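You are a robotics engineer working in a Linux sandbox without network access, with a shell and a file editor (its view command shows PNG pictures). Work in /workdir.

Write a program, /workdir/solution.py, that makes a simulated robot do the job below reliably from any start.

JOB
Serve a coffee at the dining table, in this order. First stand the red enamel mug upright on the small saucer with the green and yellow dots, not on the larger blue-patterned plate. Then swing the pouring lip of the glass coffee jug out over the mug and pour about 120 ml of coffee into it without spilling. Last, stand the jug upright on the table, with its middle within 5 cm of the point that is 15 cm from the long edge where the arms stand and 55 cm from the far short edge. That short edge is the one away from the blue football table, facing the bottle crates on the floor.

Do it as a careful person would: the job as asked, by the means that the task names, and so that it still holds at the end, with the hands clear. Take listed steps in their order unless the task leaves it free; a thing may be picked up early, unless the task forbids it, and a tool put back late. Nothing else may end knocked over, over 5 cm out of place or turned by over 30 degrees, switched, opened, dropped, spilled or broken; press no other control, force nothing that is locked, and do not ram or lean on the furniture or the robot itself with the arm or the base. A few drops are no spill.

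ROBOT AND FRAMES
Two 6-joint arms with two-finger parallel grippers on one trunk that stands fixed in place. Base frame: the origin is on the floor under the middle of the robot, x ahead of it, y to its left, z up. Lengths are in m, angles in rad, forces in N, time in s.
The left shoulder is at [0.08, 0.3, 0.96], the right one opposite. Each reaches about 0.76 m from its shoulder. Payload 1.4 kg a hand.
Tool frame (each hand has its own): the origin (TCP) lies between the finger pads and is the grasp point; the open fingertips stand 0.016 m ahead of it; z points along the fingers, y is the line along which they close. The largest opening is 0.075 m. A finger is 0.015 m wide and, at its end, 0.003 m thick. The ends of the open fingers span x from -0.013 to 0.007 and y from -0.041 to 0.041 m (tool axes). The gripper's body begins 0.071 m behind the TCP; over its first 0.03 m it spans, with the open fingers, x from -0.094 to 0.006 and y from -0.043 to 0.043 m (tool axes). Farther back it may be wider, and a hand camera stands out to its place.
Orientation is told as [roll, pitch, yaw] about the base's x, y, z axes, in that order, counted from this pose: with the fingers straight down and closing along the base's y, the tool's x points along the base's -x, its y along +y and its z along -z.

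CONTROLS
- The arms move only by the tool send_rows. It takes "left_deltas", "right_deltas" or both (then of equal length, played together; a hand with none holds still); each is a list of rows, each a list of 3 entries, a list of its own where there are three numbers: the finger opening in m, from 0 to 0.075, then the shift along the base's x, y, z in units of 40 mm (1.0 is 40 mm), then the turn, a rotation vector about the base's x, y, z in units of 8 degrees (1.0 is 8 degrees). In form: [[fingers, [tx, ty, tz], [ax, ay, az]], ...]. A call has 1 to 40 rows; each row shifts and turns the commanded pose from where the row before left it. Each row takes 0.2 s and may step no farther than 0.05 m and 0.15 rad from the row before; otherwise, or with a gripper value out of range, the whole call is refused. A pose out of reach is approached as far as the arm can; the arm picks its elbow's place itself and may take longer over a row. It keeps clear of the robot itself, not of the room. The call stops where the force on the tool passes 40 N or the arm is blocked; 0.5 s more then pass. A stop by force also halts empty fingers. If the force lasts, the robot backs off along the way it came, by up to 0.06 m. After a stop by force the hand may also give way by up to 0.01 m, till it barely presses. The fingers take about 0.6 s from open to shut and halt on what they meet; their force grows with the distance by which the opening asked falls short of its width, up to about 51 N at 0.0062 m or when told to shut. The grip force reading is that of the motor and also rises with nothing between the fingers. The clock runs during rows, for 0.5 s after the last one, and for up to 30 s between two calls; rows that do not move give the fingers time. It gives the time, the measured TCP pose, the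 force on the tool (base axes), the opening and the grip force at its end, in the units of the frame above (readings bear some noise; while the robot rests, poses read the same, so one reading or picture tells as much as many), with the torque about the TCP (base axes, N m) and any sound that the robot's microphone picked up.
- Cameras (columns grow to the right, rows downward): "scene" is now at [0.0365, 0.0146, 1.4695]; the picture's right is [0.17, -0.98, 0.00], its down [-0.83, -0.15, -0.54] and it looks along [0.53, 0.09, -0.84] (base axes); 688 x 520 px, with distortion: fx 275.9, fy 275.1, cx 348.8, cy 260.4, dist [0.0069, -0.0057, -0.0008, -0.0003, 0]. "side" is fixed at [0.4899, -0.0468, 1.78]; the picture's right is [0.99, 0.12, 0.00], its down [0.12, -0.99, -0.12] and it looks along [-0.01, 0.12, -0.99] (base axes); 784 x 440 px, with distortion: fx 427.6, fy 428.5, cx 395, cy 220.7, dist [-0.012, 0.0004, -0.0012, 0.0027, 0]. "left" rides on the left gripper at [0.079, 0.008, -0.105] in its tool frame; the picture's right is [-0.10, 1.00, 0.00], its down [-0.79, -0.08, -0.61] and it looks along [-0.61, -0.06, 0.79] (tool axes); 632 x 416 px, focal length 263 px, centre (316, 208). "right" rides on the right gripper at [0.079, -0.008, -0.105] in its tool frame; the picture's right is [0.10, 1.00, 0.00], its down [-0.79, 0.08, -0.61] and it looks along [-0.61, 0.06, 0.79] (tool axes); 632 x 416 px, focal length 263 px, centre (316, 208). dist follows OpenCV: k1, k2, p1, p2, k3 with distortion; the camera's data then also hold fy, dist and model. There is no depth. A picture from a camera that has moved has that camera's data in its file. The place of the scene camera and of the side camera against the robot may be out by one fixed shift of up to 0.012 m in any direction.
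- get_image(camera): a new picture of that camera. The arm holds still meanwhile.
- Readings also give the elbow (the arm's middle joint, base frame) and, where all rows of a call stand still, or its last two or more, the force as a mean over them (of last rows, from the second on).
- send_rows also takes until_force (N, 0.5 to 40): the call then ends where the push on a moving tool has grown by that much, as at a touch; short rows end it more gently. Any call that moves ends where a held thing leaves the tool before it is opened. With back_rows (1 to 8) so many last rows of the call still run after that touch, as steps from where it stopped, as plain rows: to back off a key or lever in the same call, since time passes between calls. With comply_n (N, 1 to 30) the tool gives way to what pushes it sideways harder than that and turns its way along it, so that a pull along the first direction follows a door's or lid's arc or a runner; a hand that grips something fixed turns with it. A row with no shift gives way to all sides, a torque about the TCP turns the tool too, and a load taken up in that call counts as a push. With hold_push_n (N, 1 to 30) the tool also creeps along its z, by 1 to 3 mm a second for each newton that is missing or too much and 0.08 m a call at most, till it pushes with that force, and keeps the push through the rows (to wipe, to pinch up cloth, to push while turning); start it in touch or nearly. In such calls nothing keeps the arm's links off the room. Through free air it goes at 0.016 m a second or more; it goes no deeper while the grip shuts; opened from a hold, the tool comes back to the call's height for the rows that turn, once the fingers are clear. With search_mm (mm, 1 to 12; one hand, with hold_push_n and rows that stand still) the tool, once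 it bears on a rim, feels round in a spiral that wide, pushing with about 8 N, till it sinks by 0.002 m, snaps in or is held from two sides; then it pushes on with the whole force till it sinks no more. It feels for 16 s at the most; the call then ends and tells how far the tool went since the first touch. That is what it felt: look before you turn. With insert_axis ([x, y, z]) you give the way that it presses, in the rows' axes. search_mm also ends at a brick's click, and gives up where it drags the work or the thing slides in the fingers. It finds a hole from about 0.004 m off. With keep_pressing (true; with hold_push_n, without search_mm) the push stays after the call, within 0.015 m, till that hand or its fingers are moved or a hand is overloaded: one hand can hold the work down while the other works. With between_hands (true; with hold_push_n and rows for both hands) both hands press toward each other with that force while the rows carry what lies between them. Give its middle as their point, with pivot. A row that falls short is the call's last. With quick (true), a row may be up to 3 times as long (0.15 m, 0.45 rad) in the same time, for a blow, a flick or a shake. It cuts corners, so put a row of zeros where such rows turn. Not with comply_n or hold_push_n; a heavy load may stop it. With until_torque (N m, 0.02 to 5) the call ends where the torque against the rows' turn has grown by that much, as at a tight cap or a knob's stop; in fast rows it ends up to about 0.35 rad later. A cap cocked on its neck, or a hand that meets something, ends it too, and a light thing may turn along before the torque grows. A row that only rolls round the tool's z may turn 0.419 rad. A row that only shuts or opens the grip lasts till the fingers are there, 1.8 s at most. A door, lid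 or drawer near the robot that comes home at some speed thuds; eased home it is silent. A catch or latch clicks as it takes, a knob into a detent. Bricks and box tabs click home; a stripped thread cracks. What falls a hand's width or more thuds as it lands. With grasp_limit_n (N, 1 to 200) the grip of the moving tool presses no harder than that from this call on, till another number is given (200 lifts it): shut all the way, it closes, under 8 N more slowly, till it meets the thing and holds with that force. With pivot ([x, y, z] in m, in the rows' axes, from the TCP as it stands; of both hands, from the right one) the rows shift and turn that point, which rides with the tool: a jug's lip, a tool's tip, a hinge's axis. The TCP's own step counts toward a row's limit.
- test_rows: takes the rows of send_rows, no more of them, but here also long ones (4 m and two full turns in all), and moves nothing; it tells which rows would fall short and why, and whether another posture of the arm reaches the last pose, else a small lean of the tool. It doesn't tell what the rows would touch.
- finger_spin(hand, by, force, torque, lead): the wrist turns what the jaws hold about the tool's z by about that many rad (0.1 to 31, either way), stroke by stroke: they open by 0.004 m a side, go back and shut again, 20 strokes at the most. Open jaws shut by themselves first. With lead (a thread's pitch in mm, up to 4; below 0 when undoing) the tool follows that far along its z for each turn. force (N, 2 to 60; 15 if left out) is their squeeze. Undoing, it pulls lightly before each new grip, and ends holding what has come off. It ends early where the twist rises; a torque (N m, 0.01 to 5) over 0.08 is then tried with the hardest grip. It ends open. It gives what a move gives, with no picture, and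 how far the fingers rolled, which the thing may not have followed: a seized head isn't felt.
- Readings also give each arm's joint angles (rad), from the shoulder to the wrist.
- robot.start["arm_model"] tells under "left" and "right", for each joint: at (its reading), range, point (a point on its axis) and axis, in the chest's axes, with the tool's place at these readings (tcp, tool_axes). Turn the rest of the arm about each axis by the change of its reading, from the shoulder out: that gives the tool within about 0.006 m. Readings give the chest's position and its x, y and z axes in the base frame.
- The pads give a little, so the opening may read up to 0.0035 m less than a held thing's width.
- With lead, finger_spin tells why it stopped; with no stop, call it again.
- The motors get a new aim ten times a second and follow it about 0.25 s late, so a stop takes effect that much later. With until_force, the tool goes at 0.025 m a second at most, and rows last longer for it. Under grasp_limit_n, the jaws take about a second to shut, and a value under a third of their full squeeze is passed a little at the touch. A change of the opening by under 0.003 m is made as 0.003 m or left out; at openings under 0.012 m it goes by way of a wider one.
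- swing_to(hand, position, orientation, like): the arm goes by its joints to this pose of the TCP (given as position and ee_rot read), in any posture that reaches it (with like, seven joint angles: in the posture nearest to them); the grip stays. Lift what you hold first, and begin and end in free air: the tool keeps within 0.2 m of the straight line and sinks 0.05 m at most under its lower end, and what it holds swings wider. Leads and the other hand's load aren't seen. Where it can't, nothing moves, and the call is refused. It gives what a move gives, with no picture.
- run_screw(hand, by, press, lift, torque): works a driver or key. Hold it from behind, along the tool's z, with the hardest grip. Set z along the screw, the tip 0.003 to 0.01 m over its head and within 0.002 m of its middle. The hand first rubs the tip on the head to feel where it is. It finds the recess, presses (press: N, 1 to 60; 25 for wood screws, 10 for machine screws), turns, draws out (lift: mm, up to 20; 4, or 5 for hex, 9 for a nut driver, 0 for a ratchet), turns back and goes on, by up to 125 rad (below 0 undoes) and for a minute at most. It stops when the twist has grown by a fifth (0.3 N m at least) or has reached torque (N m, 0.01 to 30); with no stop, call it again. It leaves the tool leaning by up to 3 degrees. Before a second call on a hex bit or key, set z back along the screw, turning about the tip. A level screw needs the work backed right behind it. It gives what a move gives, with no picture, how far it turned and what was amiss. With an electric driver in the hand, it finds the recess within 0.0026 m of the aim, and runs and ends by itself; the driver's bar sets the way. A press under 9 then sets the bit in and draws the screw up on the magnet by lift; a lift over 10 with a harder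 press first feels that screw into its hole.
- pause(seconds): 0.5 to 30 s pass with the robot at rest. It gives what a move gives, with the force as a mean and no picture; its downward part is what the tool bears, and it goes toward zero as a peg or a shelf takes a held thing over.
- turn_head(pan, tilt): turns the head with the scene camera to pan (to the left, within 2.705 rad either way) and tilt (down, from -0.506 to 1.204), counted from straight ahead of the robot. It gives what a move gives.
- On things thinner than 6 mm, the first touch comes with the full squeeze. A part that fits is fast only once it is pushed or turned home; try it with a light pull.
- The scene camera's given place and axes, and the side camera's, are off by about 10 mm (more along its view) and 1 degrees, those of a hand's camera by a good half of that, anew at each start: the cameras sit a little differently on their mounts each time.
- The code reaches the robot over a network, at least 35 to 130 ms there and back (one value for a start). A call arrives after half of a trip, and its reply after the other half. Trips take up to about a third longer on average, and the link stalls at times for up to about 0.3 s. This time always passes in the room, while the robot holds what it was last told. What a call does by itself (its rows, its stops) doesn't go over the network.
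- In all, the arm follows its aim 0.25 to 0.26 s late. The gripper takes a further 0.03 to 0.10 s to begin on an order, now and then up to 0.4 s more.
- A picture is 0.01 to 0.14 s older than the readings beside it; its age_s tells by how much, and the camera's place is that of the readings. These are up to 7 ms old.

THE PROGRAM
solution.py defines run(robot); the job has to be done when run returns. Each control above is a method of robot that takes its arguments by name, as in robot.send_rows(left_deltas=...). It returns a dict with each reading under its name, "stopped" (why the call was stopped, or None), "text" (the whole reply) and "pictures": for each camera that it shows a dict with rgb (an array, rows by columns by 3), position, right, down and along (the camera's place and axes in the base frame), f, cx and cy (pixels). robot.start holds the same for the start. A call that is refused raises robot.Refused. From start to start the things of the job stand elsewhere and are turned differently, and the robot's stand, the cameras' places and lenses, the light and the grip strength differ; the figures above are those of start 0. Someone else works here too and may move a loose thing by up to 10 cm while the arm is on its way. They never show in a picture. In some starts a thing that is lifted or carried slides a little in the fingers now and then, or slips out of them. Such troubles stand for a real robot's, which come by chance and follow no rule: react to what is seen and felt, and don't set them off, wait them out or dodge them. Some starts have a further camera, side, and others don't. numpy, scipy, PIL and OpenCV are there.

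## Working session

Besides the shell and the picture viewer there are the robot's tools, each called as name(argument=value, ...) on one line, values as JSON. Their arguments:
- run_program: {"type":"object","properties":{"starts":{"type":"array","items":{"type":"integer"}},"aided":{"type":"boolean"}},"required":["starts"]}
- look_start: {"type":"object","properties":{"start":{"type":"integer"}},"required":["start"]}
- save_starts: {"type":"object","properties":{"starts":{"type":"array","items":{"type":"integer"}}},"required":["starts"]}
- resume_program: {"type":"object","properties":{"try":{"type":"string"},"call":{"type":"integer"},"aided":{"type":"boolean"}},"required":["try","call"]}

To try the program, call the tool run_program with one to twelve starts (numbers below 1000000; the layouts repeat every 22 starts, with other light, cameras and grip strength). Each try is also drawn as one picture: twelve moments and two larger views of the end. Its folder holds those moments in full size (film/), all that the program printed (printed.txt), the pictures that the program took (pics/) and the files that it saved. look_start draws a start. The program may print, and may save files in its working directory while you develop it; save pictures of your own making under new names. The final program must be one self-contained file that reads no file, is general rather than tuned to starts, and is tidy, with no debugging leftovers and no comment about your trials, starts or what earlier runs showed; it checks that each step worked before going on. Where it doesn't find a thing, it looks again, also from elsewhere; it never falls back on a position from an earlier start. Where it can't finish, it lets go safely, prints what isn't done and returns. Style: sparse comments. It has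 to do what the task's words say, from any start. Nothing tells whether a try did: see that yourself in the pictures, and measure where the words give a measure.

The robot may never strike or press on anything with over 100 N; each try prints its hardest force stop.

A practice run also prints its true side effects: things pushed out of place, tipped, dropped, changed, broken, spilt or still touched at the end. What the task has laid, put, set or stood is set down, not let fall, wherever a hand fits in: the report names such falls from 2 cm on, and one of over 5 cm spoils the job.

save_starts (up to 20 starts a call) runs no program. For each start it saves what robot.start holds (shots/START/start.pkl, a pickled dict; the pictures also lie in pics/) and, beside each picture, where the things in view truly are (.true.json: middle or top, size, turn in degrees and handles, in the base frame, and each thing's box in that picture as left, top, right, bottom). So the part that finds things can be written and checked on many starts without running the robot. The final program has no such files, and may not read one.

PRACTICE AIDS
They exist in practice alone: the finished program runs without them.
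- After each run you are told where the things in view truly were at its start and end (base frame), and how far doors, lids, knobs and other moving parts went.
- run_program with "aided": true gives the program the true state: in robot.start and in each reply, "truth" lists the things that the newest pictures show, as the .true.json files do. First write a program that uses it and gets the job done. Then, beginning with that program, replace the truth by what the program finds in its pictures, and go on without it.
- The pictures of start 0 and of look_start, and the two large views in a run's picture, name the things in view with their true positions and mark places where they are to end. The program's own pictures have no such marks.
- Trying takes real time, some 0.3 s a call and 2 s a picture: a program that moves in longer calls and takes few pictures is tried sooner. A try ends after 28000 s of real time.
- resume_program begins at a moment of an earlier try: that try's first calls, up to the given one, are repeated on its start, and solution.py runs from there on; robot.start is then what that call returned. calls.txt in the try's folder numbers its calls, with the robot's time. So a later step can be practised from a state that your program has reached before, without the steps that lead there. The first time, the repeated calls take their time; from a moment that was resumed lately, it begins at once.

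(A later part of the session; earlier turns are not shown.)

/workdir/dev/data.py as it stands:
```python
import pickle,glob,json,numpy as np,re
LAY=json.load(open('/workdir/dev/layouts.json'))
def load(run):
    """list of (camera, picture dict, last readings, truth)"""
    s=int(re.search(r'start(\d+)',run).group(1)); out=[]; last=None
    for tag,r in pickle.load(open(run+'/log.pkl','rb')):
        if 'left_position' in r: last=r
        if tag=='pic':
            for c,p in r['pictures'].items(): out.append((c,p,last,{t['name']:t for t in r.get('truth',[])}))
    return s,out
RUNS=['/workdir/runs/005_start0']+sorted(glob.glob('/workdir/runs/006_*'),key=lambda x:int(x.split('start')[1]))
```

```bash
cd /workdir && ls . src dev runs && cat src/a_math.py && cat src/d_rig.py && cat dev/spy.py dev/e4.py
```

```text
.:
dev
kin.py
pics
runs
shots
solution.py
src
start0
summ.py
v

dev:
base.py
data.py
e1.py
e2.py
e3.py
e4.py
feas.py
fing.py
layouts.json
mont.py
mounts.pkl
mounts2.pkl
shape.py
spy.py
t_mount.py
zoom.py

runs:
003_start1
004_start1
005_start0
005_start2
005_start3
006_start10
006_start11
006_start13
006_start17
006_start19
006_start2
006_start20
006_start3
006_start4
006_start5
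006_start6
006_start9

src:
a_math.py
b_view.py
d_rig.py
"""Serve a coffee: mug onto the saucer, 120 ml into the mug, jug to its place.

The arms' readings are degrees off, so every grasp is steered by outlines of the things,
fitted in the hand cameras. The amount is read from the coffee's level in the mug.
"""
from collections import namedtuple

import cv2
import numpy as np
from numpy import cos, pi, radians as rad, sin
from scipy.spatial.transform import Rotation

X, Y, Z = np.eye(3)
SIDE = {"left": 1, "right": -1}
OPEN = 0.075


class Trouble(Exception):
    """A step that cannot be finished."""


# ---------------------------------------------------------------- geometry

def norm(v):
    return np.linalg.norm(v, axis=-1)


def unit(v):
    return np.asarray(v, float) / np.maximum(norm(v), 1e-12)[..., None]


def turn(vector):
    return Rotation.from_rotvec(np.array(vector, float)).as_matrix()


def turn_vector(matrix):
    return Rotation.from_matrix(matrix).as_rotvec()


def wrap(angle):
    return (angle + pi) % (2 * pi) - pi


def heading(v):
    return np.arctan2(v[1], v[0])


def level(angle):
    return np.stack([cos(angle), sin(angle), 0 * np.asarray(angle)], -1)


def between(a, b):
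    """The shortest turn that takes direction a to direction b."""
    axis = np.cross(a, b)
    return turn(unit(axis) * np.arctan2(norm(axis), a @ b))


class Pose:
    def __init__(self, p=(0, 0, 0), R=np.eye(3)):
        self.p, self.R = np.array(p, float), R

    def __call__(self, points):
        return np.asarray(points) @ self.R.T + self.p

    def __matmul__(self, other):
        return Pose(self(other.p), self.R @ other.R)

    def __add__(self, shift):
        return Pose(self.p + shift, self.R)

    @property
    def inverse(self):
        return Pose(-self.p @ self.R, self.R.T)

    @property
    def up(self):
        return self.R[:, 2]

    @property
    def yaw(self):
        return heading(self.R[:, 0])

    def turned(self, matrix, about):
        return Pose(about + matrix @ (self.p - about), matrix @ self.R)


def upright(p, yaw=0.0):
    return Pose(p, turn(yaw * Z))


# ---------------------------------------------------------------- the arms' reach

FINGERS_DOWN = np.diag([-1.0, 1.0, -1.0])
JOINT_LOW = np.array([-2.58, -1.53, 0.04, -1.53, 0.04, -2.05])
JOINT_HIGH = np.array([3.01, 2.05, 3.05, 1.53, 3.10, 2.05])


def pointing(yaw, dip, roll=0.0):
    """Tool axes with the fingers along a heading and dipped below the level."""
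    return turn(yaw * Z) @ turn((dip - pi / 2) * Y) @ FINGERS_DOWN @ turn(roll * Z)


def bearing(hand, p):
    return heading(p - np.array([0.06, 0.3 * SIDE[hand], 0]))


def slack(hand, pose):
    """How far the arm stays from its joint limits and its full stretch; below 0 is out of reach."""
    mirror = np.diag([1.0, -SIDE[hand], 1.0])
    p, R = mirror @ pose.p, mirror @ pose.R @ mirror
    wrist = p - R @ [0.044, 0, 0.1663] - [0.06, -0.3, 0.96]
    swing = heading(wrist)
    out, across = level(swing), level(swing + pi / 2)
    pitch = np.arctan2(R[:, 2] @ out, R[2, 2]) % (2 * pi)
    bend = -np.arcsin(np.clip(R[:, 2] @ across, -1, 1))
    hinge = cos(pitch) * out - sin(pitch) * Z
    roll = np.arctan2(-R[:, 1] @ hinge, R[:, 0] @ hinge)
    r, h = wrist @ out - 0.02 - 0.074 * sin(pitch), wrist[2] - 0.074 * cos(pitch)
    upper, fore, span = 0.264, 0.2522, np.hypot(r, h)
    elbow = np.arccos(np.clip((span ** 2 - upper ** 2 - fore ** 2) / (2 * upper * fore), -1, 1))
    lift = np.arctan2(r, h) - np.arctan2(fore * sin(elbow), upper + fore * cos(elbow))
    q = np.array([swing, lift, elbow + 0.24, pitch - lift - elbow - 0.24, bend + pi / 2, roll])
    return min((q - JOINT_LOW).min(), (JOINT_HIGH - q).min(), 10 * (upper + fore - span))


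# ---------------------------------------------------------------- the robot

class Arm:
    """One arm. Moves start from the pose that is read, which takes up the joints' sag."""

    def __init__(self, rig, hand):
        self.rig, self.hand = rig, hand
        self.opening = float(np.clip(self.width, 0, OPEN))
        self.mount = camera_mount(hand)

    @property
    def pose(self):
        rolled = Rotation.from_euler("xyz", self.rig.state[self.hand + "_ee_rot"]).as_matrix()
        return Pose(self.rig.state[self.hand + "_position"], rolled @ FINGERS_DOWN)

    @property
    def width(self):
        return self.rig.state[self.hand + "_width"]

    def send(self, steps, **options):
        """Play (shift, turn) steps; tells why they were cut short, if they were."""
        rows = [[self.opening, (shift / 0.04).tolist(), (spin / rad(8)).tolist()] for shift, spin in steps]
        for i in range(0, len(rows), 40):
            reply = self.rig.call("send_rows", **{self.hand + "_deltas": rows[i:i + 40]}, **options)
            if reply["stopped"]:
                return reply["stopped"]
        return None

    def move(self, *poses, speed=0.2, spin=0.7, rest=1, start=None, **options):
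        """Go through the poses in straight legs, easing in and out; speed in m/s, spin in rad/s."""
        knots = [start or self.pose, *poses]
        legs = [(b.p - a.p, turn_vector(b.R @ a.R.T)) for a, b in zip(knots, knots[1:])]
        times = np.cumsum([0] + [max(norm(shift) / speed, norm(twist) / spin, 1e-3) for shift, twist in legs])
        ramp = min(3, int(times[-1] / 0.4))
        count = int(np.ceil(times[-1] / 0.2)) + ramp
        pace = np.minimum(np.minimum(np.arange(1, count + 1), np.arange(count, 0, -1)), ramp + 1)
        path = knots[:1]
        for t in times[-1] * np.cumsum(pace) / pace.sum():
            i = min(np.searchsorted(times, t), len(legs)) - 1
            part = (t - times[i]) / (times[i + 1] - times[i])
            path.append(Pose(knots[i].p + part * legs[i][0], turn(part * legs[i][1]) @ knots[i].R))
        steps = [(b.p - a.p, turn_vector(b.R @ a.R.T)) for a, b in zip(path, path[1:])]
        return self.send(steps + [(0 * X, 0 * X)] * rest, **options)

    def settle(self, pose, within=0.0015, speed=0.05):
        """Work off what friction leaves of a move."""
        for _ in range(3):
            now = self.pose
            if norm(now.p - pose.p) < within and norm(turn_vector(now.R @ pose.R.T)) < 8 * within:
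                return
            if self.move(pose, speed=speed, spin=0.2):
                return

    def grip(self, opening, **options):
        self.opening = opening
        self.send([(0 * X, 0 * X)] * 4, **options)

    def look(self):
        view = View(self.rig.picture(self.hand))
        view.hand = view.pose @ camera_mount(self.hand).inverse
        view.pose = view.hand @ self.mount
        for solid in hand_solids(self.width):
            view.cover(view.hand(solid))
        return view


class Rig:
    def __init__(self, robot):
        self.robot, self.state = robot, dict(robot.start)
        self.left, self.right = Arm(self, "left"), Arm(self, "right")

    def call(self, control, **arguments):
        reply = getattr(self.robot, control)(**arguments)
        self.state.update(reply)
        return reply

    def picture(self, camera):
        return self.robot.get_image(camera=camera)["pictures"][camera]

    def look(self, pan, tilt):
        now = self.state["head pan, tilt"]
        if abs(now[0] - pan) + abs(now[1] - tilt) > 0.02:
            self.call("turn_head", pan=float(pan), tilt=float(tilt))
        return View(self.picture("scene"))


import pickle as _pk
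np.set_printoptions(precision=4,suppress=True,linewidth=200)
class Spy:
    def __init__(s,robot):
        s._r=robot; s.start=robot.start; s.Refused=robot.Refused; s.log=[('start',dict(robot.start))]; s.T={}; s._note(robot.start)
    def _note(s,r):
        for t in r.get('truth',[]) or []: s.T[t['name']]=t
    def __getattr__(s,n):
        f=getattr(s._r,n)
        def g(**k):
            r=f(**k); d=dict(r); d['args']=k; s.log.append(('pic' if n=='get_image' else n,d)); s._note(r); return r
        return g
    def save(s): _pk.dump(s.log,open('log.pkl','wb'))
    def show(s,*names):
        for n in names:
            t=s.T[n]; print('   T',n,t['centre'],'yaw',t['yaw'],'tilt',t['tilt'],t['foot_top_z'],{k:v for k,v in t.items() if k not in ('name','centre','yaw','tilt','foot_top_z','size')})
    def true(s,n):
        t=s.T[n]
        if n=='coffee jug': return upright([*t['centre'][:2],t['foot_top_z'][0]],rad(t['yaw']+90))@Pose([0.0275,0,0])
        return upright([*t['centre'][:2],t['foot_top_z'][0]],rad(t['yaw']))@Pose([-0.0185*(n=='enamel mug'),0,0])
def gaze(h,P,yaw,el,dist,off=18):
    y,e=rad([yaw,el]); R=pointing(y,e+rad(off))
    return Pose(P-dist*(cos(e)*level(y)-sin(e)*Z)-R@camera_mount(h).p,R)
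def rep(a,want,tag=''):
    p=a.pose; print(tag,a.hand,'t',a.rig.state['time'],'err',np.round((p.p-want.p)*1000,1),np.round(np.degrees(turn_vector(p.R@want.R.T)),1),'F',a.rig.state[a.hand+'_contact_force'],a.rig.state[a.hand+'_ft_torque'],'w',a.width,a.rig.state[a.hand+'_gripper_force'],'slack',round(slack(a.hand,want),2))
def run(robot):
    spy=Spy(robot)
    try: main(spy)
    finally: spy.save()
def main(robot):
    rig=Rig(robot); L,Rt=rig.left,rig.right
    M,S,J=[robot.true(n) for n in ('enamel mug','painted saucer','coffee jug')]
    g=Pose(M.p+[0,-0.038,0.064],pointing(0,rad(55))); L.opening=0.04
    L.move(g@Pose(-0.06*Z)); L.move(g,speed=0.06); L.settle(g); rep(L,g,'at mug'); L.look()
    L.grip(0); L.look(); robot.show('enamel mug'); rep(L,g,'shut')
    t=g.turned(turn(rad(-20)*Z),M.p)+(S.p-M.p)
    L.move(g+0.05*Z,t+0.045*Z,speed=0.1); rep(L,t+0.045*Z); L.look(); robot.show('enamel mug')
    L.settle(t+0.025*Z); rep(L,t+0.025*Z); L.look(); robot.show('enamel mug')
    print(L.move(t+0.0*Z,speed=0.02,until_force=8,rest=0)); rep(L,t+0.008*Z); L.look(); robot.show('enamel mug')
    L.grip(0.04); L.move(L.pose@Pose(-0.07*Z),speed=0.08); L.opening=OPEN
    v=gaze('left',S.p+0.08*Z,-55,52,0.24); L.move(v); rep(L,v); L.look(); robot.show('enamel mug')
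    print('calls',len(robot.log)-1)
    g=J@Pose([-0.066,0,0.0945],pointing(-pi/2,rad(15),-pi/2)); print(g.R, slack('right',g))
    Rt.opening=0.045
    Rt.move(Pose([0.36,-0.22,0.92],g.R),g@Pose(-0.08*Z)); Rt.look()
    Rt.move(g,speed=0.04); Rt.settle(g); rep(Rt,g,'at jug'); Rt.look(); robot.show('coffee jug')
    Rt.grip(0); rep(Rt,g,'shut'); Rt.look(); robot.show('coffee jug')
    Rt.move(g+0.06*Z,speed=0.04,rest=3); rep(Rt,g+0.06*Z,'up'); Rt.look(); robot.show('coffee jug'); L.look()
    Rt.settle(g+0.06*Z); rep(Rt,g+0.06*Z,'up'); rig.call('pause',seconds=3); rig.picture('scene'); robot.show('coffee jug')
    print('calls',len(robot.log)-1)
```

```bash
cd /workdir && cat src/b_view.py && cat dev/shape.py
```

```text
# ---------------------------------------------------------------- pictures and outlines

class View:
    """A picture with its camera's pose; `covered` marks what the camera's own hand hides."""

    def __init__(self, picture):
        self.focal = np.array([picture["f"], picture.get("fy", picture["f"])])
        self.centre = np.array([picture["cx"], picture["cy"]])
        rgb = np.ascontiguousarray(picture["rgb"])
        if picture.get("dist") is not None:
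            lens = np.array([[self.focal[0], 0, self.centre[0]], [0, self.focal[1], self.centre[1]], Z])
            rgb = cv2.undistort(rgb, lens, np.asarray(picture["dist"], float))
        self.rgb = cv2.GaussianBlur(rgb.astype(np.float32), (0, 0), 0.6)
        axes = np.array([picture["right"], picture["down"], picture["along"]]).T
        self.pose = Pose(picture["position"], turn(turn_vector(axes)))
        self.covered = np.ones(rgb.shape[:2], np.uint8)
        self.covered[3:-3, 3:-3] = 0

    def project(self, points):
        q = (points - self.pose.p) @ self.pose.R
        return q[..., :2] / np.maximum(q[..., 2:], 0.01) * self.focal + self.centre

    def ray(self, pixels):
        q = (np.asarray(pixels) - self.centre) / self.focal
        return q @ self.pose.R[:, :2].T + self.pose.up

    def at_height(self, pixels, z):
        ray = self.ray(pixels)
        return self.pose.p + ray * (z - self.pose.p[2]) / np.minimum(ray[..., 2:], -0.05)

    def colours(self, pixels, image=None):
        grid = pixels.reshape(len(pixels), -1, 2).astype(np.float32)
        image = self.rgb if image is None else image
        found = cv2.remap(image, grid, None, cv2.INTER_LINEAR, borderMode=cv2.BORDER_REPLICATE)
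        return found.reshape(pixels.shape[:-1] + image.shape[2:])

    def shows(self, pixels):
        u, v = np.moveaxis(np.clip(np.rint(pixels), 0, np.array(self.covered.shape[::-1]) - 1).astype(int), -1, 0)
        return self.covered[v, u] == 0

    def cover(self, points):
        hull = cv2.convexHull(np.clip(self.project(points), -3000, 3000).astype(np.int32))
        cv2.fillConvexPoly(self.covered, hull, 1)
        cv2.polylines(self.covered, [hull], True, 1, 5)


# An outline is an array of samples: point, tangent, inward direction, and the colour
# weights under which the inside is the brighter side.
DARK = (-1.0, 0.0, 0.0)
SOOTY = (-0.15, -0.25, -0.6)
RED = (0.3, -1.0, 0.0)
PALE = (0.0, 0.2, 0.8)


def stroke(points, tangents, inward, tint):
    return np.stack(np.broadcast_arrays(points, tangents, inward, np.array(tint)), 1)


def line(a, b, count):
    a, b = np.array(a, float), np.array(b, float)
    return a + (np.arange(count)[:, None] + 0.5) / count * (b - a), np.tile(unit(b - a), (count, 1))


def arc(radius, z, middle, half, count):
    angles = middle + half * (2 * (np.arange(count) + 0.5) / count - 1)
    return radius * level(angles) + z * Z, level(angles + pi / 2)


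def tube(axis, tangents, radius, eye, tint):
    """Both flanks of a rod as seen from the eye."""
    sight = eye - axis
    square = sight - tangents * (sight * tangents).sum(1)[:, None]
    k = np.minimum(radius / norm(square), 0.9)[:, None]
    across, toward = unit(np.cross(tangents, square)), unit(square)
    radius = np.reshape(radius, (-1, 1))
    flanks = [s * across * np.sqrt(1 - k * k) + toward * k for s in (1, -1)]
    return np.vstack([stroke(axis + radius * out, tangents, -out, tint) for out in flanks])


Trace = namedtuple("Trace", "points pixels normals tints")


def trace(view, outline, pose):
    """The visible samples of an outline in the picture, with their outward normals."""
    samples = outline(pose.inverse(view.pose.p))
    points = pose(samples[:, 0])
    pixels = view.project(points)
    along, inward = (view.project(points + 1e-4 * samples[:, i] @ pose.R.T) - pixels for i in (1, 2))
    normals = unit(along[:, ::-1] * [1, -1])
    normals *= -np.sign((normals * inward).sum(1))[:, None]
    keep = view.shows(pixels)
    return Trace(samples[keep, 0], pixels[keep], normals[keep], samples[keep, 3])


def find_edges(view, seen, reach):
    """For each sample, the best edge along its normal, and how far to trust it."""
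    steps = np.arange(-reach - 1.5, reach + 1.6, 0.5)
    spots = seen.pixels[:, None] + steps[:, None] * seen.normals[:, None]
    along = seen.normals[:, None, ::-1] * [1, -1]
    rgb = sum(view.colours(spots + s * along) for s in (-1.2, 0, 1.2)) / 3
    value = (rgb * seen.tints[:, None]).sum(2) / (rgb.mean((1, 2))[:, None] + 25)
    drop, steps = value[:, :-4] - value[:, 4:], steps[2:-2]
    peak = (drop[:, 1:-1] >= drop[:, :-2]) & (drop[:, 1:-1] > drop[:, 2:])
    merit = peak * np.minimum(drop[:, 1:-1], 0.3) * np.exp(-0.4 * (steps[1:-1] / reach) ** 2)
    best, row = merit.argmax(1) + 1, np.arange(len(drop))
    a, b, c = (drop[row, best + i] for i in (-1, 0, 1))
    offset = steps[best] + 0.25 * np.clip((a - c) / np.minimum(a - 2 * b + c, -1e-6), -1, 1)
    return seen.pixels + offset[:, None] * seen.normals, np.clip((merit.max(1) - 0.03) / 0.08, 0, 1)


Fit = namedtuple("Fit", "pose quality")
NO_FIT = Fit(None, 0.0)


def refine(views, outline, guess, spread, reaches=(6, 4, 3, 2, 2), pivot=0.06 * Z, prior=None):
    """Pull an outline onto the pictures' edges; spread bounds the shift and the turn about the pivot."""
    pose, prior, stiff = guess, prior or guess, 1 / np.asarray(spread) ** 2
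    for reach in reaches:
        traces = [(view, trace(view, outline, pose)) for view in views]
        found = [(view, seen, *find_edges(view, seen, reach)) for view, seen in traces if len(seen.points) > 11]
        if not found:
            return NO_FIT
        for _ in range(4):
            rows, misses, middle = [], [], pose(pivot)
            for view, seen, edges, _ in found:
                points = pose(seen.points)
                q = view.pose.inverse(points)
                scaled = seen.normals * view.focal / q[:, 2:]
                slope = np.c_[scaled, -(scaled * q[:, :2]).sum(1) / q[:, 2]] @ view.pose.R.T
                rows.append(np.c_[slope, np.cross(points - middle, slope)])
                misses.append(((edges - view.project(points)) * seen.normals).sum(1))
            rows, miss, trust = np.vstack(rows), np.concatenate(misses), np.concatenate([f[3] for f in found])
            weight = trust / (1 + (miss / (0.3 * reach)) ** 2)
            drift = np.r_[middle - prior(pivot), turn_vector(pose.R @ prior.R.T)]
            step = np.linalg.solve((rows.T * weight) @ rows + np.diag(stiff), rows.T @ (weight * miss) - stiff * drift)
            pose = pose.turned(turn(step[3:]), middle) + step[:3]
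    return Fit(pose, float((trust * np.exp(-0.5 * (miss / 0.9) ** 2)).sum() / (len(miss) + 8)))


def sweep(view, outline, guess, window, ranges, count, pivot=0.06 * Z):
    """The likeliest poses near a guess, by sliding its outline over the picture at several ranges."""
    pad, tries = window + 6, []
    image = cv2.copyMakeBorder(cv2.GaussianBlur(view.rgb, (0, 0), 1.0), *[pad] * 4, cv2.BORDER_REPLICATE)
    image /= cv2.blur(image.mean(2), (15, 15))[..., None] + 25
    planes, sight = {}, guess(pivot) - view.pose.p
    for extra in ranges:
        pose = guess + extra * unit(sight)
        seen = trace(view, outline, pose)
        if len(seen.points) < 12:
            continue
        score = np.zeros((2 * window + 1,) * 2, np.float32)
        for pixel, normal, tint in zip(seen.pixels, seen.normals, map(tuple, seen.tints)):
            if tint not in planes:
                planes[tint] = image @ np.float32(tint)
            inner, outer = (planes[tint][v:v + len(score), u:u + len(score)]
                            for u, v in np.rint(pixel + 6 + np.outer([-2, 2], normal)).astype(int))
            score += np.clip(inner - outer, -0.1, 0.25)
        for v, u in np.argwhere((score == cv2.dilate(score, np.ones((7, 7)))) & (score > 0.6 * score.max())):
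            aim = view.ray(view.project(pose(pivot)) + [u - window, v - window])
            moved = pose.turned(between(sight, aim), view.pose.p)
            tries.append((score[v, u] / (len(seen.points) + 8), moved))
    return [pose for _, pose in sorted(tries, key=lambda t: -t[0])[:count]]


def best_of(fits):
    return max(fits, key=lambda fit: fit.quality, default=NO_FIT)


# ---------------------------------------------------------------- the hand in its own camera

def finger_outline(width):
    edges = [((0.0068, 0.0032, 0.0126), (0.0072, 0.0074, -0.0126), 8, -Y),
             ((0.0072, 0.0074, -0.0126), (0.0075, 0.0144, -0.03), 6, -Y),
             ((0.0068, 0.0008, 0.0146), (0.0068, 0.0012, 0.0146), 2, -Z),
             ((0.0048, 0, 0.0146), (-0.0061, 0, 0.0137), 3, Y),
             ((-0.0061, 0, 0.0137), (-0.039, 0.0014, -0.025), 12, Y)]
    one = np.vstack([stroke(*line(a, b, count), inward, DARK) for a, b, count, inward in edges])
    one[:, 0, 1] += width / 2
    both = np.vstack([one, one * [1, -1, 1]])
    return lambda eye: both


def hand_solids(width):
    """Convex pieces of the gripper, in the tool frame."""
    finger = np.array([[0.007, 0, 0.015], [-0.007, 0, 0.015], [0.007, 0.003, 0.015], [0.008, 0, -0.06],
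                       [0.008, 0.028, -0.055], [-0.07, 0, -0.06], [-0.07, 0.028, -0.06]]) + width / 2 * Y
    rail = [[x, y, z] for x in (0.006, -0.09) for y in (-0.07, 0.07) for z in (-0.058, -0.09)]
    return finger, finger * [1, -1, 1], np.array(rail)


def camera_mount(hand):
    right = unit([-0.0977 * SIDE[hand], 0.9952, 0])
    down = unit(np.cross([-0.609, -0.0598 * SIDE[hand], 0.791], right))
    return Pose([0.0793, 0.0078 * SIDE[hand], -0.1044], np.array([right, down, np.cross(right, down)]).T)


def fit_mount(hand, pictures):
    """The camera's true pose on the hand, from pictures of the open fingers."""
    views, outline, stated = [View(picture) for picture in pictures], finger_outline(OPEN), camera_mount(hand)
    for view in views:
        view.pose = stated
    starts = [Pose(pose.p) for view in views
              for pose in sweep(view, outline, Pose(), 45, np.arange(-0.033, 0.034, 0.003), 3, pivot=0 * Z)]
    spread = [0.01] * 3 + [0.007] * 3
    fit = best_of([refine(views, outline, start, spread, pivot=0 * Z, prior=Pose()) for start in starts])
    return Fit(fit.pose and fit.pose.inverse @ stated, fit.quality)

import sys,time; sys.path.insert(0,'dev')
from data import *
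exec(open('src/a_math.py').read()+open('src/b_view.py').read())
np.set_printoptions(precision=4,suppress=True,linewidth=200)
MOUNT={k:Pose(*v) for k,v in pickle.load(open('dev/mounts2.pkl','rb')).items()}
def tool(r,h): return Pose(r[h+'_position'],Rotation.from_euler('xyz',r[h+'_ee_rot']).as_matrix()@FINGERS_DOWN)
def handview(s,h,p,r):
    v=View(p); T=v.pose@camera_mount(h).inverse; v.pose=T@MOUNT[s,h]; v.tool=T
    for b in hand_solids(r[h+'_width']): v.cover(T(b))
    return v
def mug(m):
    tube_r,top_r,low_r,foot_r,foot_z,rim_z,R=m
    def f(eye):
        a=heading(eye)
        return np.vstack([tube(*arc(R,rim_z,a,pi,36),tube_r,eye,DARK),
          tube(*line((0,0,0.012),(0,0,0.06),8),np.interp(0.012+(np.arange(8)+.5)*0.006,[0.01,0.07],[low_r,top_r]),eye,RED),
          stroke(*arc(foot_r,foot_z,a,1.0,14),Z,RED)])
    return f
def jug(m):
    cr,c0,c1,hr,hz,hx,hb,br,bz,wr,tr,tz,slope=m
    def f(eye):
        a=heading(eye); side=pi/2-np.arcsin(min(cr/np.hypot(*eye[:2]),1))
        ang=(np.arange(4)+.5)/4*pi/2; k=0.016
        bend=np.c_[-hx+k-k*sin(ang),0*ang,hz-k+k*cos(ang)],np.c_[-cos(ang),0*ang,-sin(ang)]
        return np.vstack([stroke(*arc(cr,c0,a,side-.25,16),Z,SOOTY),stroke(*arc(cr,c1,a,side-.25,16),-Z,SOOTY),
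          stroke(*arc(cr,c0,a+pi,1.0,12),Z,DARK),stroke(*arc(tr,tz,a+pi,1.2,16),-Z,DARK),
          tube(*line((0,0,c0),(0,0,c1),2),cr,eye,DARK),
          tube(*line((0,0,0.01),(0,0,0.04),5),np.interp(0.01+(np.arange(5)+.5)*0.006,[0.01,0.04],[wr-slope,wr]),eye,DARK),
          stroke(*arc(br,bz,a,0.9,10),Z,DARK),
          tube(*line((-0.056,0,hz),(-hx+k,0,hz),6),hr,eye,DARK),tube(*bend,hr,eye,DARK),tube(*line((-hx,0,hz-k),(-hx,0,hb+.004),8),hr,eye,DARK)])
    return f
def draw(v,outline,pose,size=260,k=1.5):
    im=np.ascontiguousarray(v.rgb.clip(0,255).astype('u1')[:,:,::-1]); c=v.project(pose(0.05*Z)); t=trace(v,outline,pose)
    im=cv2.resize(cv2.getRectSubPix(im,(size,size),tuple(np.rint(c)-.5)),None,fx=k,fy=k,interpolation=cv2.INTER_CUBIC)
    for q in t.pixels: cv2.circle(im,tuple(np.rint(((q-np.rint(c)+size/2+.5)*k-.5)*16).astype(int)),16,(0,255,0),-1,cv2.LINE_AA,4)
    return im[::-1,::-1]
def bundle(items,make,m,free,spread):
    for it in range(10):
        A=[];b=[]
        for item in items:
            v,pose=item[:2]; f=refine([v],make(m),pose,spread,reaches=(3,2,2),prior=item[2]); item[1]=pose=f.pose; item[3]=f.quality
            if f.quality<0.45: continue
            eye=pose.inverse(v.pose.p); S=make(m)(eye); keep=v.shows(v.project(pose(S[:,0]))); t=trace(v,make(m),pose); e,w=find_edges(v,t,2)
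            def r(m,d): return ((v.project((pose.turned(turn(d[3:]),pose.p)+d[:3])(make(m)(eye)[keep,0]))-e)*t.normals).sum(1)
            r0=r(m,np.zeros(6)); w=np.sqrt(w/(1+(r0/.7)**2))
            Jm=np.array([(r(m+1e-6*np.eye(len(m))[i],np.zeros(6))-r0)/1e-6 for i in free]).T*w[:,None]; Jp=np.array([(r(m,1e-6*d)-r0)/1e-6 for d in np.eye(6)]).T*w[:,None]
            def te(d):
                q=pose.turned(turn(d[3:]),pose.p)+d[:3]; P=item[2]
                if make is mug: q=Pose(q.p,between(Z,q.up)@P.R)
                return ((P@q.inverse@v.tool).p-v.tool.p)/0.004
            t0=te(np.zeros(6)); Jp=np.vstack([Jp,np.array([(te(1e-6*d)-t0)/1e-6 for d in np.eye(6)]).T]); Jm=np.vstack([Jm,np.zeros((3,len(free)))]); r0=np.r_[r0,t0]; w=np.r_[w,1,1,1]
            Q=np.eye(len(r0))-Jp@np.linalg.pinv(Jp,1e-3 if make is mug else 1e-9); A.append(Q@Jm); b.append(Q@(r0*w))
        A=np.vstack(A); m=m.copy(); m[free]-=np.linalg.solve(A.T@A+1e4*np.eye(len(free)),A.T@np.concatenate(b))
    print(m,np.round([i[3] for i in items],2).mean())
    return m
if __name__=='__main__':
  spread=[0.04]*3+[0.1]*3; res={}
  for name,make,m,free in (('enamel mug',mug,np.array([0.0022,0.0403,0.0372,0.0375,0.002,0.077,0.0402]),[0,1,2,3,5,6]),('coffee jug',jug,np.array([0.0505,0.0862,0.1012,0.0072,0.0945,0.102,0.025,0.0462,0.003,0.056,0.0512,0.1012,0.0062]),[0,1,2,3,4,5,7,9,10,11,12])):
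    items=[]
    for run in RUNS+(['runs/003_start1'] if make is jug else ['runs/004_start1']):
        s,D=load(run)
        if s==1:
            for h in SIDE: MOUNT[1,h]=fit_mount(h,[pickle.load(open('shots/1/start.pkl','rb'))['pictures'][h]]).pose
        L=LAY[str(s)][name]; P=upright([*L['centre'][:2],0.76],rad(L['yaw']+(90 if make is jug else 0)))@Pose([0.0275 if make is jug else -0.0185,0,0])
        for c,p,r,_ in ((D[7:9] if make is jug else D[5:6]) if s!=1 else (D if make is jug else D[:3])):
            v=handview(s,c,p,r); t=time.time()
            f=best_of([refine([v],make(m),g,spread) for g in sweep(v,make(m),P,50,np.arange(-.04,.041,.01),5)])
            items.append([v,f.pose,P,f.quality,s,r])
    m=bundle(items,make,m,free,spread); print(np.round([i[3] for i in items],2))
    ims=[draw(i[0],make(m),i[1],220 if make is jug else 150,1.2 if make is jug else 1.76) for i in items[-21:]]
    while len(ims)%7: ims.append(ims[0]*0)
    cv2.imwrite(f'v/{name[-3:]}.png',np.vstack([np.hstack(ims[i:i+7]) for i in range(0,len(ims),7)]))
    for v,pose,P,q,s,r in items[:26]:
        if make is mug: pose=Pose(pose.p,between(Z,pose.up)@P.R)
        true=P@pose.inverse@v.tool
        print(s,'tcp err',np.round((true.p-v.tool.p)*1000),'up',np.round(np.degrees(turn_vector(true.R@v.tool.R.T)),1),'range ratio',np.round(norm(pose.p-v.pose.p)/norm(P.p-v.pose.p),3))
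```

```bash
cd /workdir && sed -i 's/pointing(-pi\/2,rad(15),-pi\/2)/pointing(-pi\/2,rad(15),pi\/2)/' dev/e4.py && cat src/a_math.py src/b_view.py src/d_rig.py dev/spy.py dev/e4.py > solution.py && python3 -c "
import json
L=json.load(open('dev/layouts.json'))
for k,v in L.items():
    print(k,[(n[-3:],[round(x,2) for x in v[n]['centre'][:2]],v[n]['yaw']) for n in ('enamel mug','painted saucer','coffee jug') if n in v])
print(L['1'].keys())
"; cat dev/mont.py
```

```text
0 [('mug', [0.48, 0.27], -42.0), ('cer', [0.51, 0.03], -30.0), ('jug', [0.66, -0.17], -56.0)]
1 [('mug', [0.53, 0.27], 64.0), ('cer', [0.55, 0.09], -96.0), ('jug', [0.56, -0.12], -1.0)]
2 [('mug', [0.52, 0.25], -177.0), ('cer', [0.58, -0.09], -133.0), ('jug', [0.67, -0.27], -89.0)]
3 [('mug', [0.65, 0.27], 140.0), ('cer', [0.54, -0.04], 166.0), ('jug', [0.5, -0.26], -151.0)]
4 [('mug', [0.63, 0.41], -62.0), ('cer', [0.53, 0.19], -159.0), ('jug', [0.68, -0.1], 77.0)]
5 [('mug', [0.54, 0.3], -49.0), ('cer', [0.56, 0.11], -117.0), ('jug', [0.63, -0.16], 55.0)]
6 [('mug', [0.62, 0.31], 22.0), ('cer', [0.53, 0.09], 150.0), ('jug', [0.56, -0.18], 146.0)]
7 [('mug', [0.53, 0.28], -92.0), ('cer', [0.55, 0.04], -14.0), ('jug', [0.62, -0.26], -128.0)]
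8 [('mug', [0.59, 0.21], -11.0), ('cer', [0.56, -0.06], -148.0), ('jug', [0.61, -0.36], -116.0)]
9 [('mug', [0.58, 0.41], 51.0), ('cer', [0.56, 0.11], 138.0), ('jug', [0.67, -0.15], 46.0)]
10 [('mug', [0.64, 0.29], -29.0), ('cer', [0.54, 0.08], 98.0), ('jug', [0.59, -0.21], 74.0)]
11 [('mug', [0.48, 0.28], -18.0), ('cer', [0.43, 0.09], -125.0), ('jug', [0.62, -0.17], 140.0)]
12 [('mug', [0.59, 0.33], -110.0), ('cer', [0.56, 0.06], -23.0), ('jug', [0.69, -0.2], -91.0)]
13 [('mug', [0.51, 0.34], 127.0), ('cer', [0.53, -0.01], -85.0), ('jug', [0.53, -0.33], 30.0)]
14 [('mug', [0.66, 0.3], -28.0), ('cer', [0.54, 0.08], -91.0), ('jug', [0.67, -0.14], -86.0)]
15 [('mug', [0.56, 0.2], 27.0), ('cer', [0.55, 0.02], -105.0), ('jug', [0.62, -0.3], -105.0)]
16 [('mug', [0.55, 0.2], 127.0), ('cer', [0.56, -0.03], 180.0), ('jug', [0.59, -0.32], -178.0)]
17 [('mug', [0.6, 0.16], -132.0), ('cer', [0.53, -0.03], -119.0), ('jug', [0.5, -0.27], 103.0)]
18 [('mug', [0.64, 0.24], -7.0), ('cer', [0.53, -0.03], -122.0), ('jug', [0.52, -0.3], -99.0)]
19 [('mug', [0.58, 0.15], -97.0), ('cer', [0.46, -0.16], -123.0), ('jug', [0.57, -0.47], -3.0)]
20 [('mug', [0.52, -0.01], -1.0), ('cer', [0.49, -0.16], 69.0), ('jug', [0.47, -0.45], 173.0)]
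21 [('mug', [0.61, 0.29], -71.0), ('cer', [0.55, 0.06], -82.0), ('jug', [0.59, -0.18], -28.0)]
dict_keys(['enamel mug', 'painted saucer', 'coffee jug', 'dining table'])
import cv2,glob,numpy as np,sys,os
def mont(files,out='v/a.png',cols=3,k=1.0):
    ims=[]
    for f in files:
        im=cv2.imread(f)
        if f.endswith(('left.png','right.png')): im=np.ascontiguousarray(im[::-1,::-1])
        im=cv2.resize(im,(int(632*k),int(416*k)),interpolation=cv2.INTER_AREA); cv2.putText(im,os.path.basename(f)[:-4],(4,18),0,.6,(0,255,255),2); ims.append(im)
    while len(ims)%cols: ims.append(ims[0]*0)
    cv2.imwrite(out,np.vstack([np.hstack(ims[i:i+cols]) for i in range(0,len(ims),cols)]))
if __name__=='__main__':
    f=sorted(x for x in glob.glob(sys.argv[1]) if '/000_' not in x)
    f=eval('f['+sys.argv[2]+']') if len(sys.argv)>2 else f
    cols=int(sys.argv[3]) if len(sys.argv)>3 else 4
    mont(f,cols=cols,k=min(1,1600/cols/632))
```

run_program(starts=[1], aided=true)

```text
start 1: the program ran to its end; ended at 49 s after 33 calls; force stops 0; side effects: coffee maker jug is still touched; picture: runs/007_start1/film.png
truly, at the start (base frame, m): enamel mug middle [0.534, 0.272, 0.799], turned 64.0 degrees; painted saucer middle [0.551, 0.085, 0.772], turned -96.0 degrees; coffee jug middle [0.558, -0.121, 0.812], turned -1.0 degrees; dining table top [0.9, -0.05, 0.76], turned 0.0 degrees; four-six domino middle [0.623, -0.425, 0.765], turned 146.0 degrees; blank-one domino middle [0.628, -0.506, 0.765], turned -111.0 degrees; six-six domino middle [0.702, -0.414, 0.765], turned -169.0 degrees; one-three domino middle [0.71, -0.498, 0.765], turned 95.0 degrees; green chilli sauce bottle middle [0.781, 0.28, 0.837], turned -90.0 degrees; one-two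 domino middle [0.636, -0.586, 0.765], turned 72.0 degrees; blank-two domino middle [0.785, -0.418, 0.765], turned 143.0 degrees; blue-rimmed glass middle [0.725, 0.57, 0.818], turned 10.0 degrees; two-five domino middle [0.713, -0.583, 0.765], turned 116.0 degrees
truly, at the end (base frame, m): enamel mug middle [0.568, 0.093, 0.807], turned 42.0 degrees; painted saucer middle [0.551, 0.085, 0.772], turned -96.0 degrees; coffee jug middle [0.545, -0.135, 0.819], turned 4.0 degrees; dining table top [0.9, -0.05, 0.76], turned 0.0 degrees; four-six domino middle [0.623, -0.425, 0.765], turned 146.0 degrees; six-six domino middle [0.702, -0.414, 0.765], turned -169.0 degrees; palm basket middle [0.781, 0.05, 0.796], turned 0.0 degrees; tostada middle [0.781, 0.05, 0.783], turned 180.0 degrees; tostada middle [0.781, 0.05, 0.779], turned 0.0 degrees; tostada middle [0.781, 0.05, 0.775], turned 36.0 degrees; tostada middle [0.781, 0.05, 0.771], turned -144.0 degrees; tostada middle [0.781, 0.05, 0.767], turned 144.0 degrees; green chilli sauce bottle middle [0.781, 0.28, 0.837], turned -90.0 degrees; blank-two domino middle [0.785, -0.418, 0.765], turned 143.0 degrees; blank-one domino middle [0.628, -0.506, 0.765], turned -111.0 degrees; one-three domino middle [0.71, -0.498, 0.765], turned 95.0 degrees
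at mug left t 5.4 err [ 0.2  0.2 -0.8] [ 0. -0.  0.] F [-3.8, 0.0, 0.8] [-0.02, 0.03, 0.01] w 0.0399 0.0 slack 1.23
   T enamel mug [0.536, 0.267, 0.799] yaw 62.0 tilt 0 [0.76, 0.838] {}
shut left t 7.3 err [ 2.2  0.  -0. ] [ 0.  -0.4  0.1] F [-3.4, 0.1, 0.8] [0.05, 0.09, 0.07] w 0.0061 53.3 slack 1.23
 left t 11.0 err [-2.   4.5 -4.5] [-0.   1.   0.3] F [-3.4, 1.3, -0.9] [-0.03, 0.04, 0.05] w 0.0061 52.8 slack 0.77
   T enamel mug [0.562, 0.1, 0.838] yaw 43.0 tilt 1 [0.797, 0.879] {}
 left t 14.3 err [-0.9  0.5 -1.9] [ 0.2  0.2 -0.1] F [-2.9, 1.2, -1.4] [-0.09, 0.01, -0.02] w 0.0061 52.9 slack 0.83
   T enamel mug [0.563, 0.095, 0.821] yaw 42.0 tilt 1 [0.782, 0.861] {}
None
 left t 16.6 err [ 2.8 -2.   0.8] [-0.2 -0.4 -0.1] F [-0.7, -0.3, 2.2] [0.07, 0.27, 0.02] w 0.0061 53.6 slack 0.87
   T enamel mug [0.567, 0.093, 0.807] yaw 42.0 tilt 0 [0.768, 0.846] {}
 left t 22.7 err [-3.9 -0.5  7.9] [ 0.1 -0.7  0.5] F [-5.7, 2.0, -2.8] [0.02, -0.02, 0.06] w 0.075 0.0 slack 0.1
   T enamel mug [0.568, 0.093, 0.807] yaw 42.0 tilt 0 [0.768, 0.846] {}
calls 18
[[ 0.0175  0.2588  0.9658]
 [ 0.9998 -0.0045 -0.0169]
 [-0.      0.9659 -0.2588]] 0.32504858059935593
at jug right t 35.3 err [-0.2 -0.  -1.4] [0.2 0.1 0.1] F [-2.7, -1.1, 0.8] [0.04, -0.08, 0.05] w 0.0449 0.1 slack 0.33
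   T coffee jug [0.558, -0.122, 0.812] yaw 0.0 tilt 0 [0.76, 0.865] {}
shut right t 37.3 err [1.6 2.9 5.5] [ 1.  -1.3 -0.2] F [-1.4, 0.1, 0.0] [0.12, 0.07, 0.02] w 0.017 53.0 slack 0.33
   T coffee jug [0.558, -0.122, 0.812] yaw 3.0 tilt 0 [0.76, 0.865] {}
up right t 40.6 err [-11.1  -3.3 -43.7] [-3.8  7.   0.1] F [3.9, 2.1, -8.1] [-0.01, -0.3, -0.08] w 0.0168 53.0 slack 0.4
   T coffee jug [0.541, -0.13, 0.82] yaw 3.0 tilt 6 [0.756, 0.883] {}
up right t 45.3 err [ -7.6  -6.5 -44.8] [-5.5  8.2 -0.5] F [0.6, 0.3, -3.0] [-0.16, -0.12, -0.01] w 0.0168 52.4 slack 0.4
   T coffee jug [0.545, -0.135, 0.819] yaw 4.0 tilt 5 [0.757, 0.88] {}
calls 33
```

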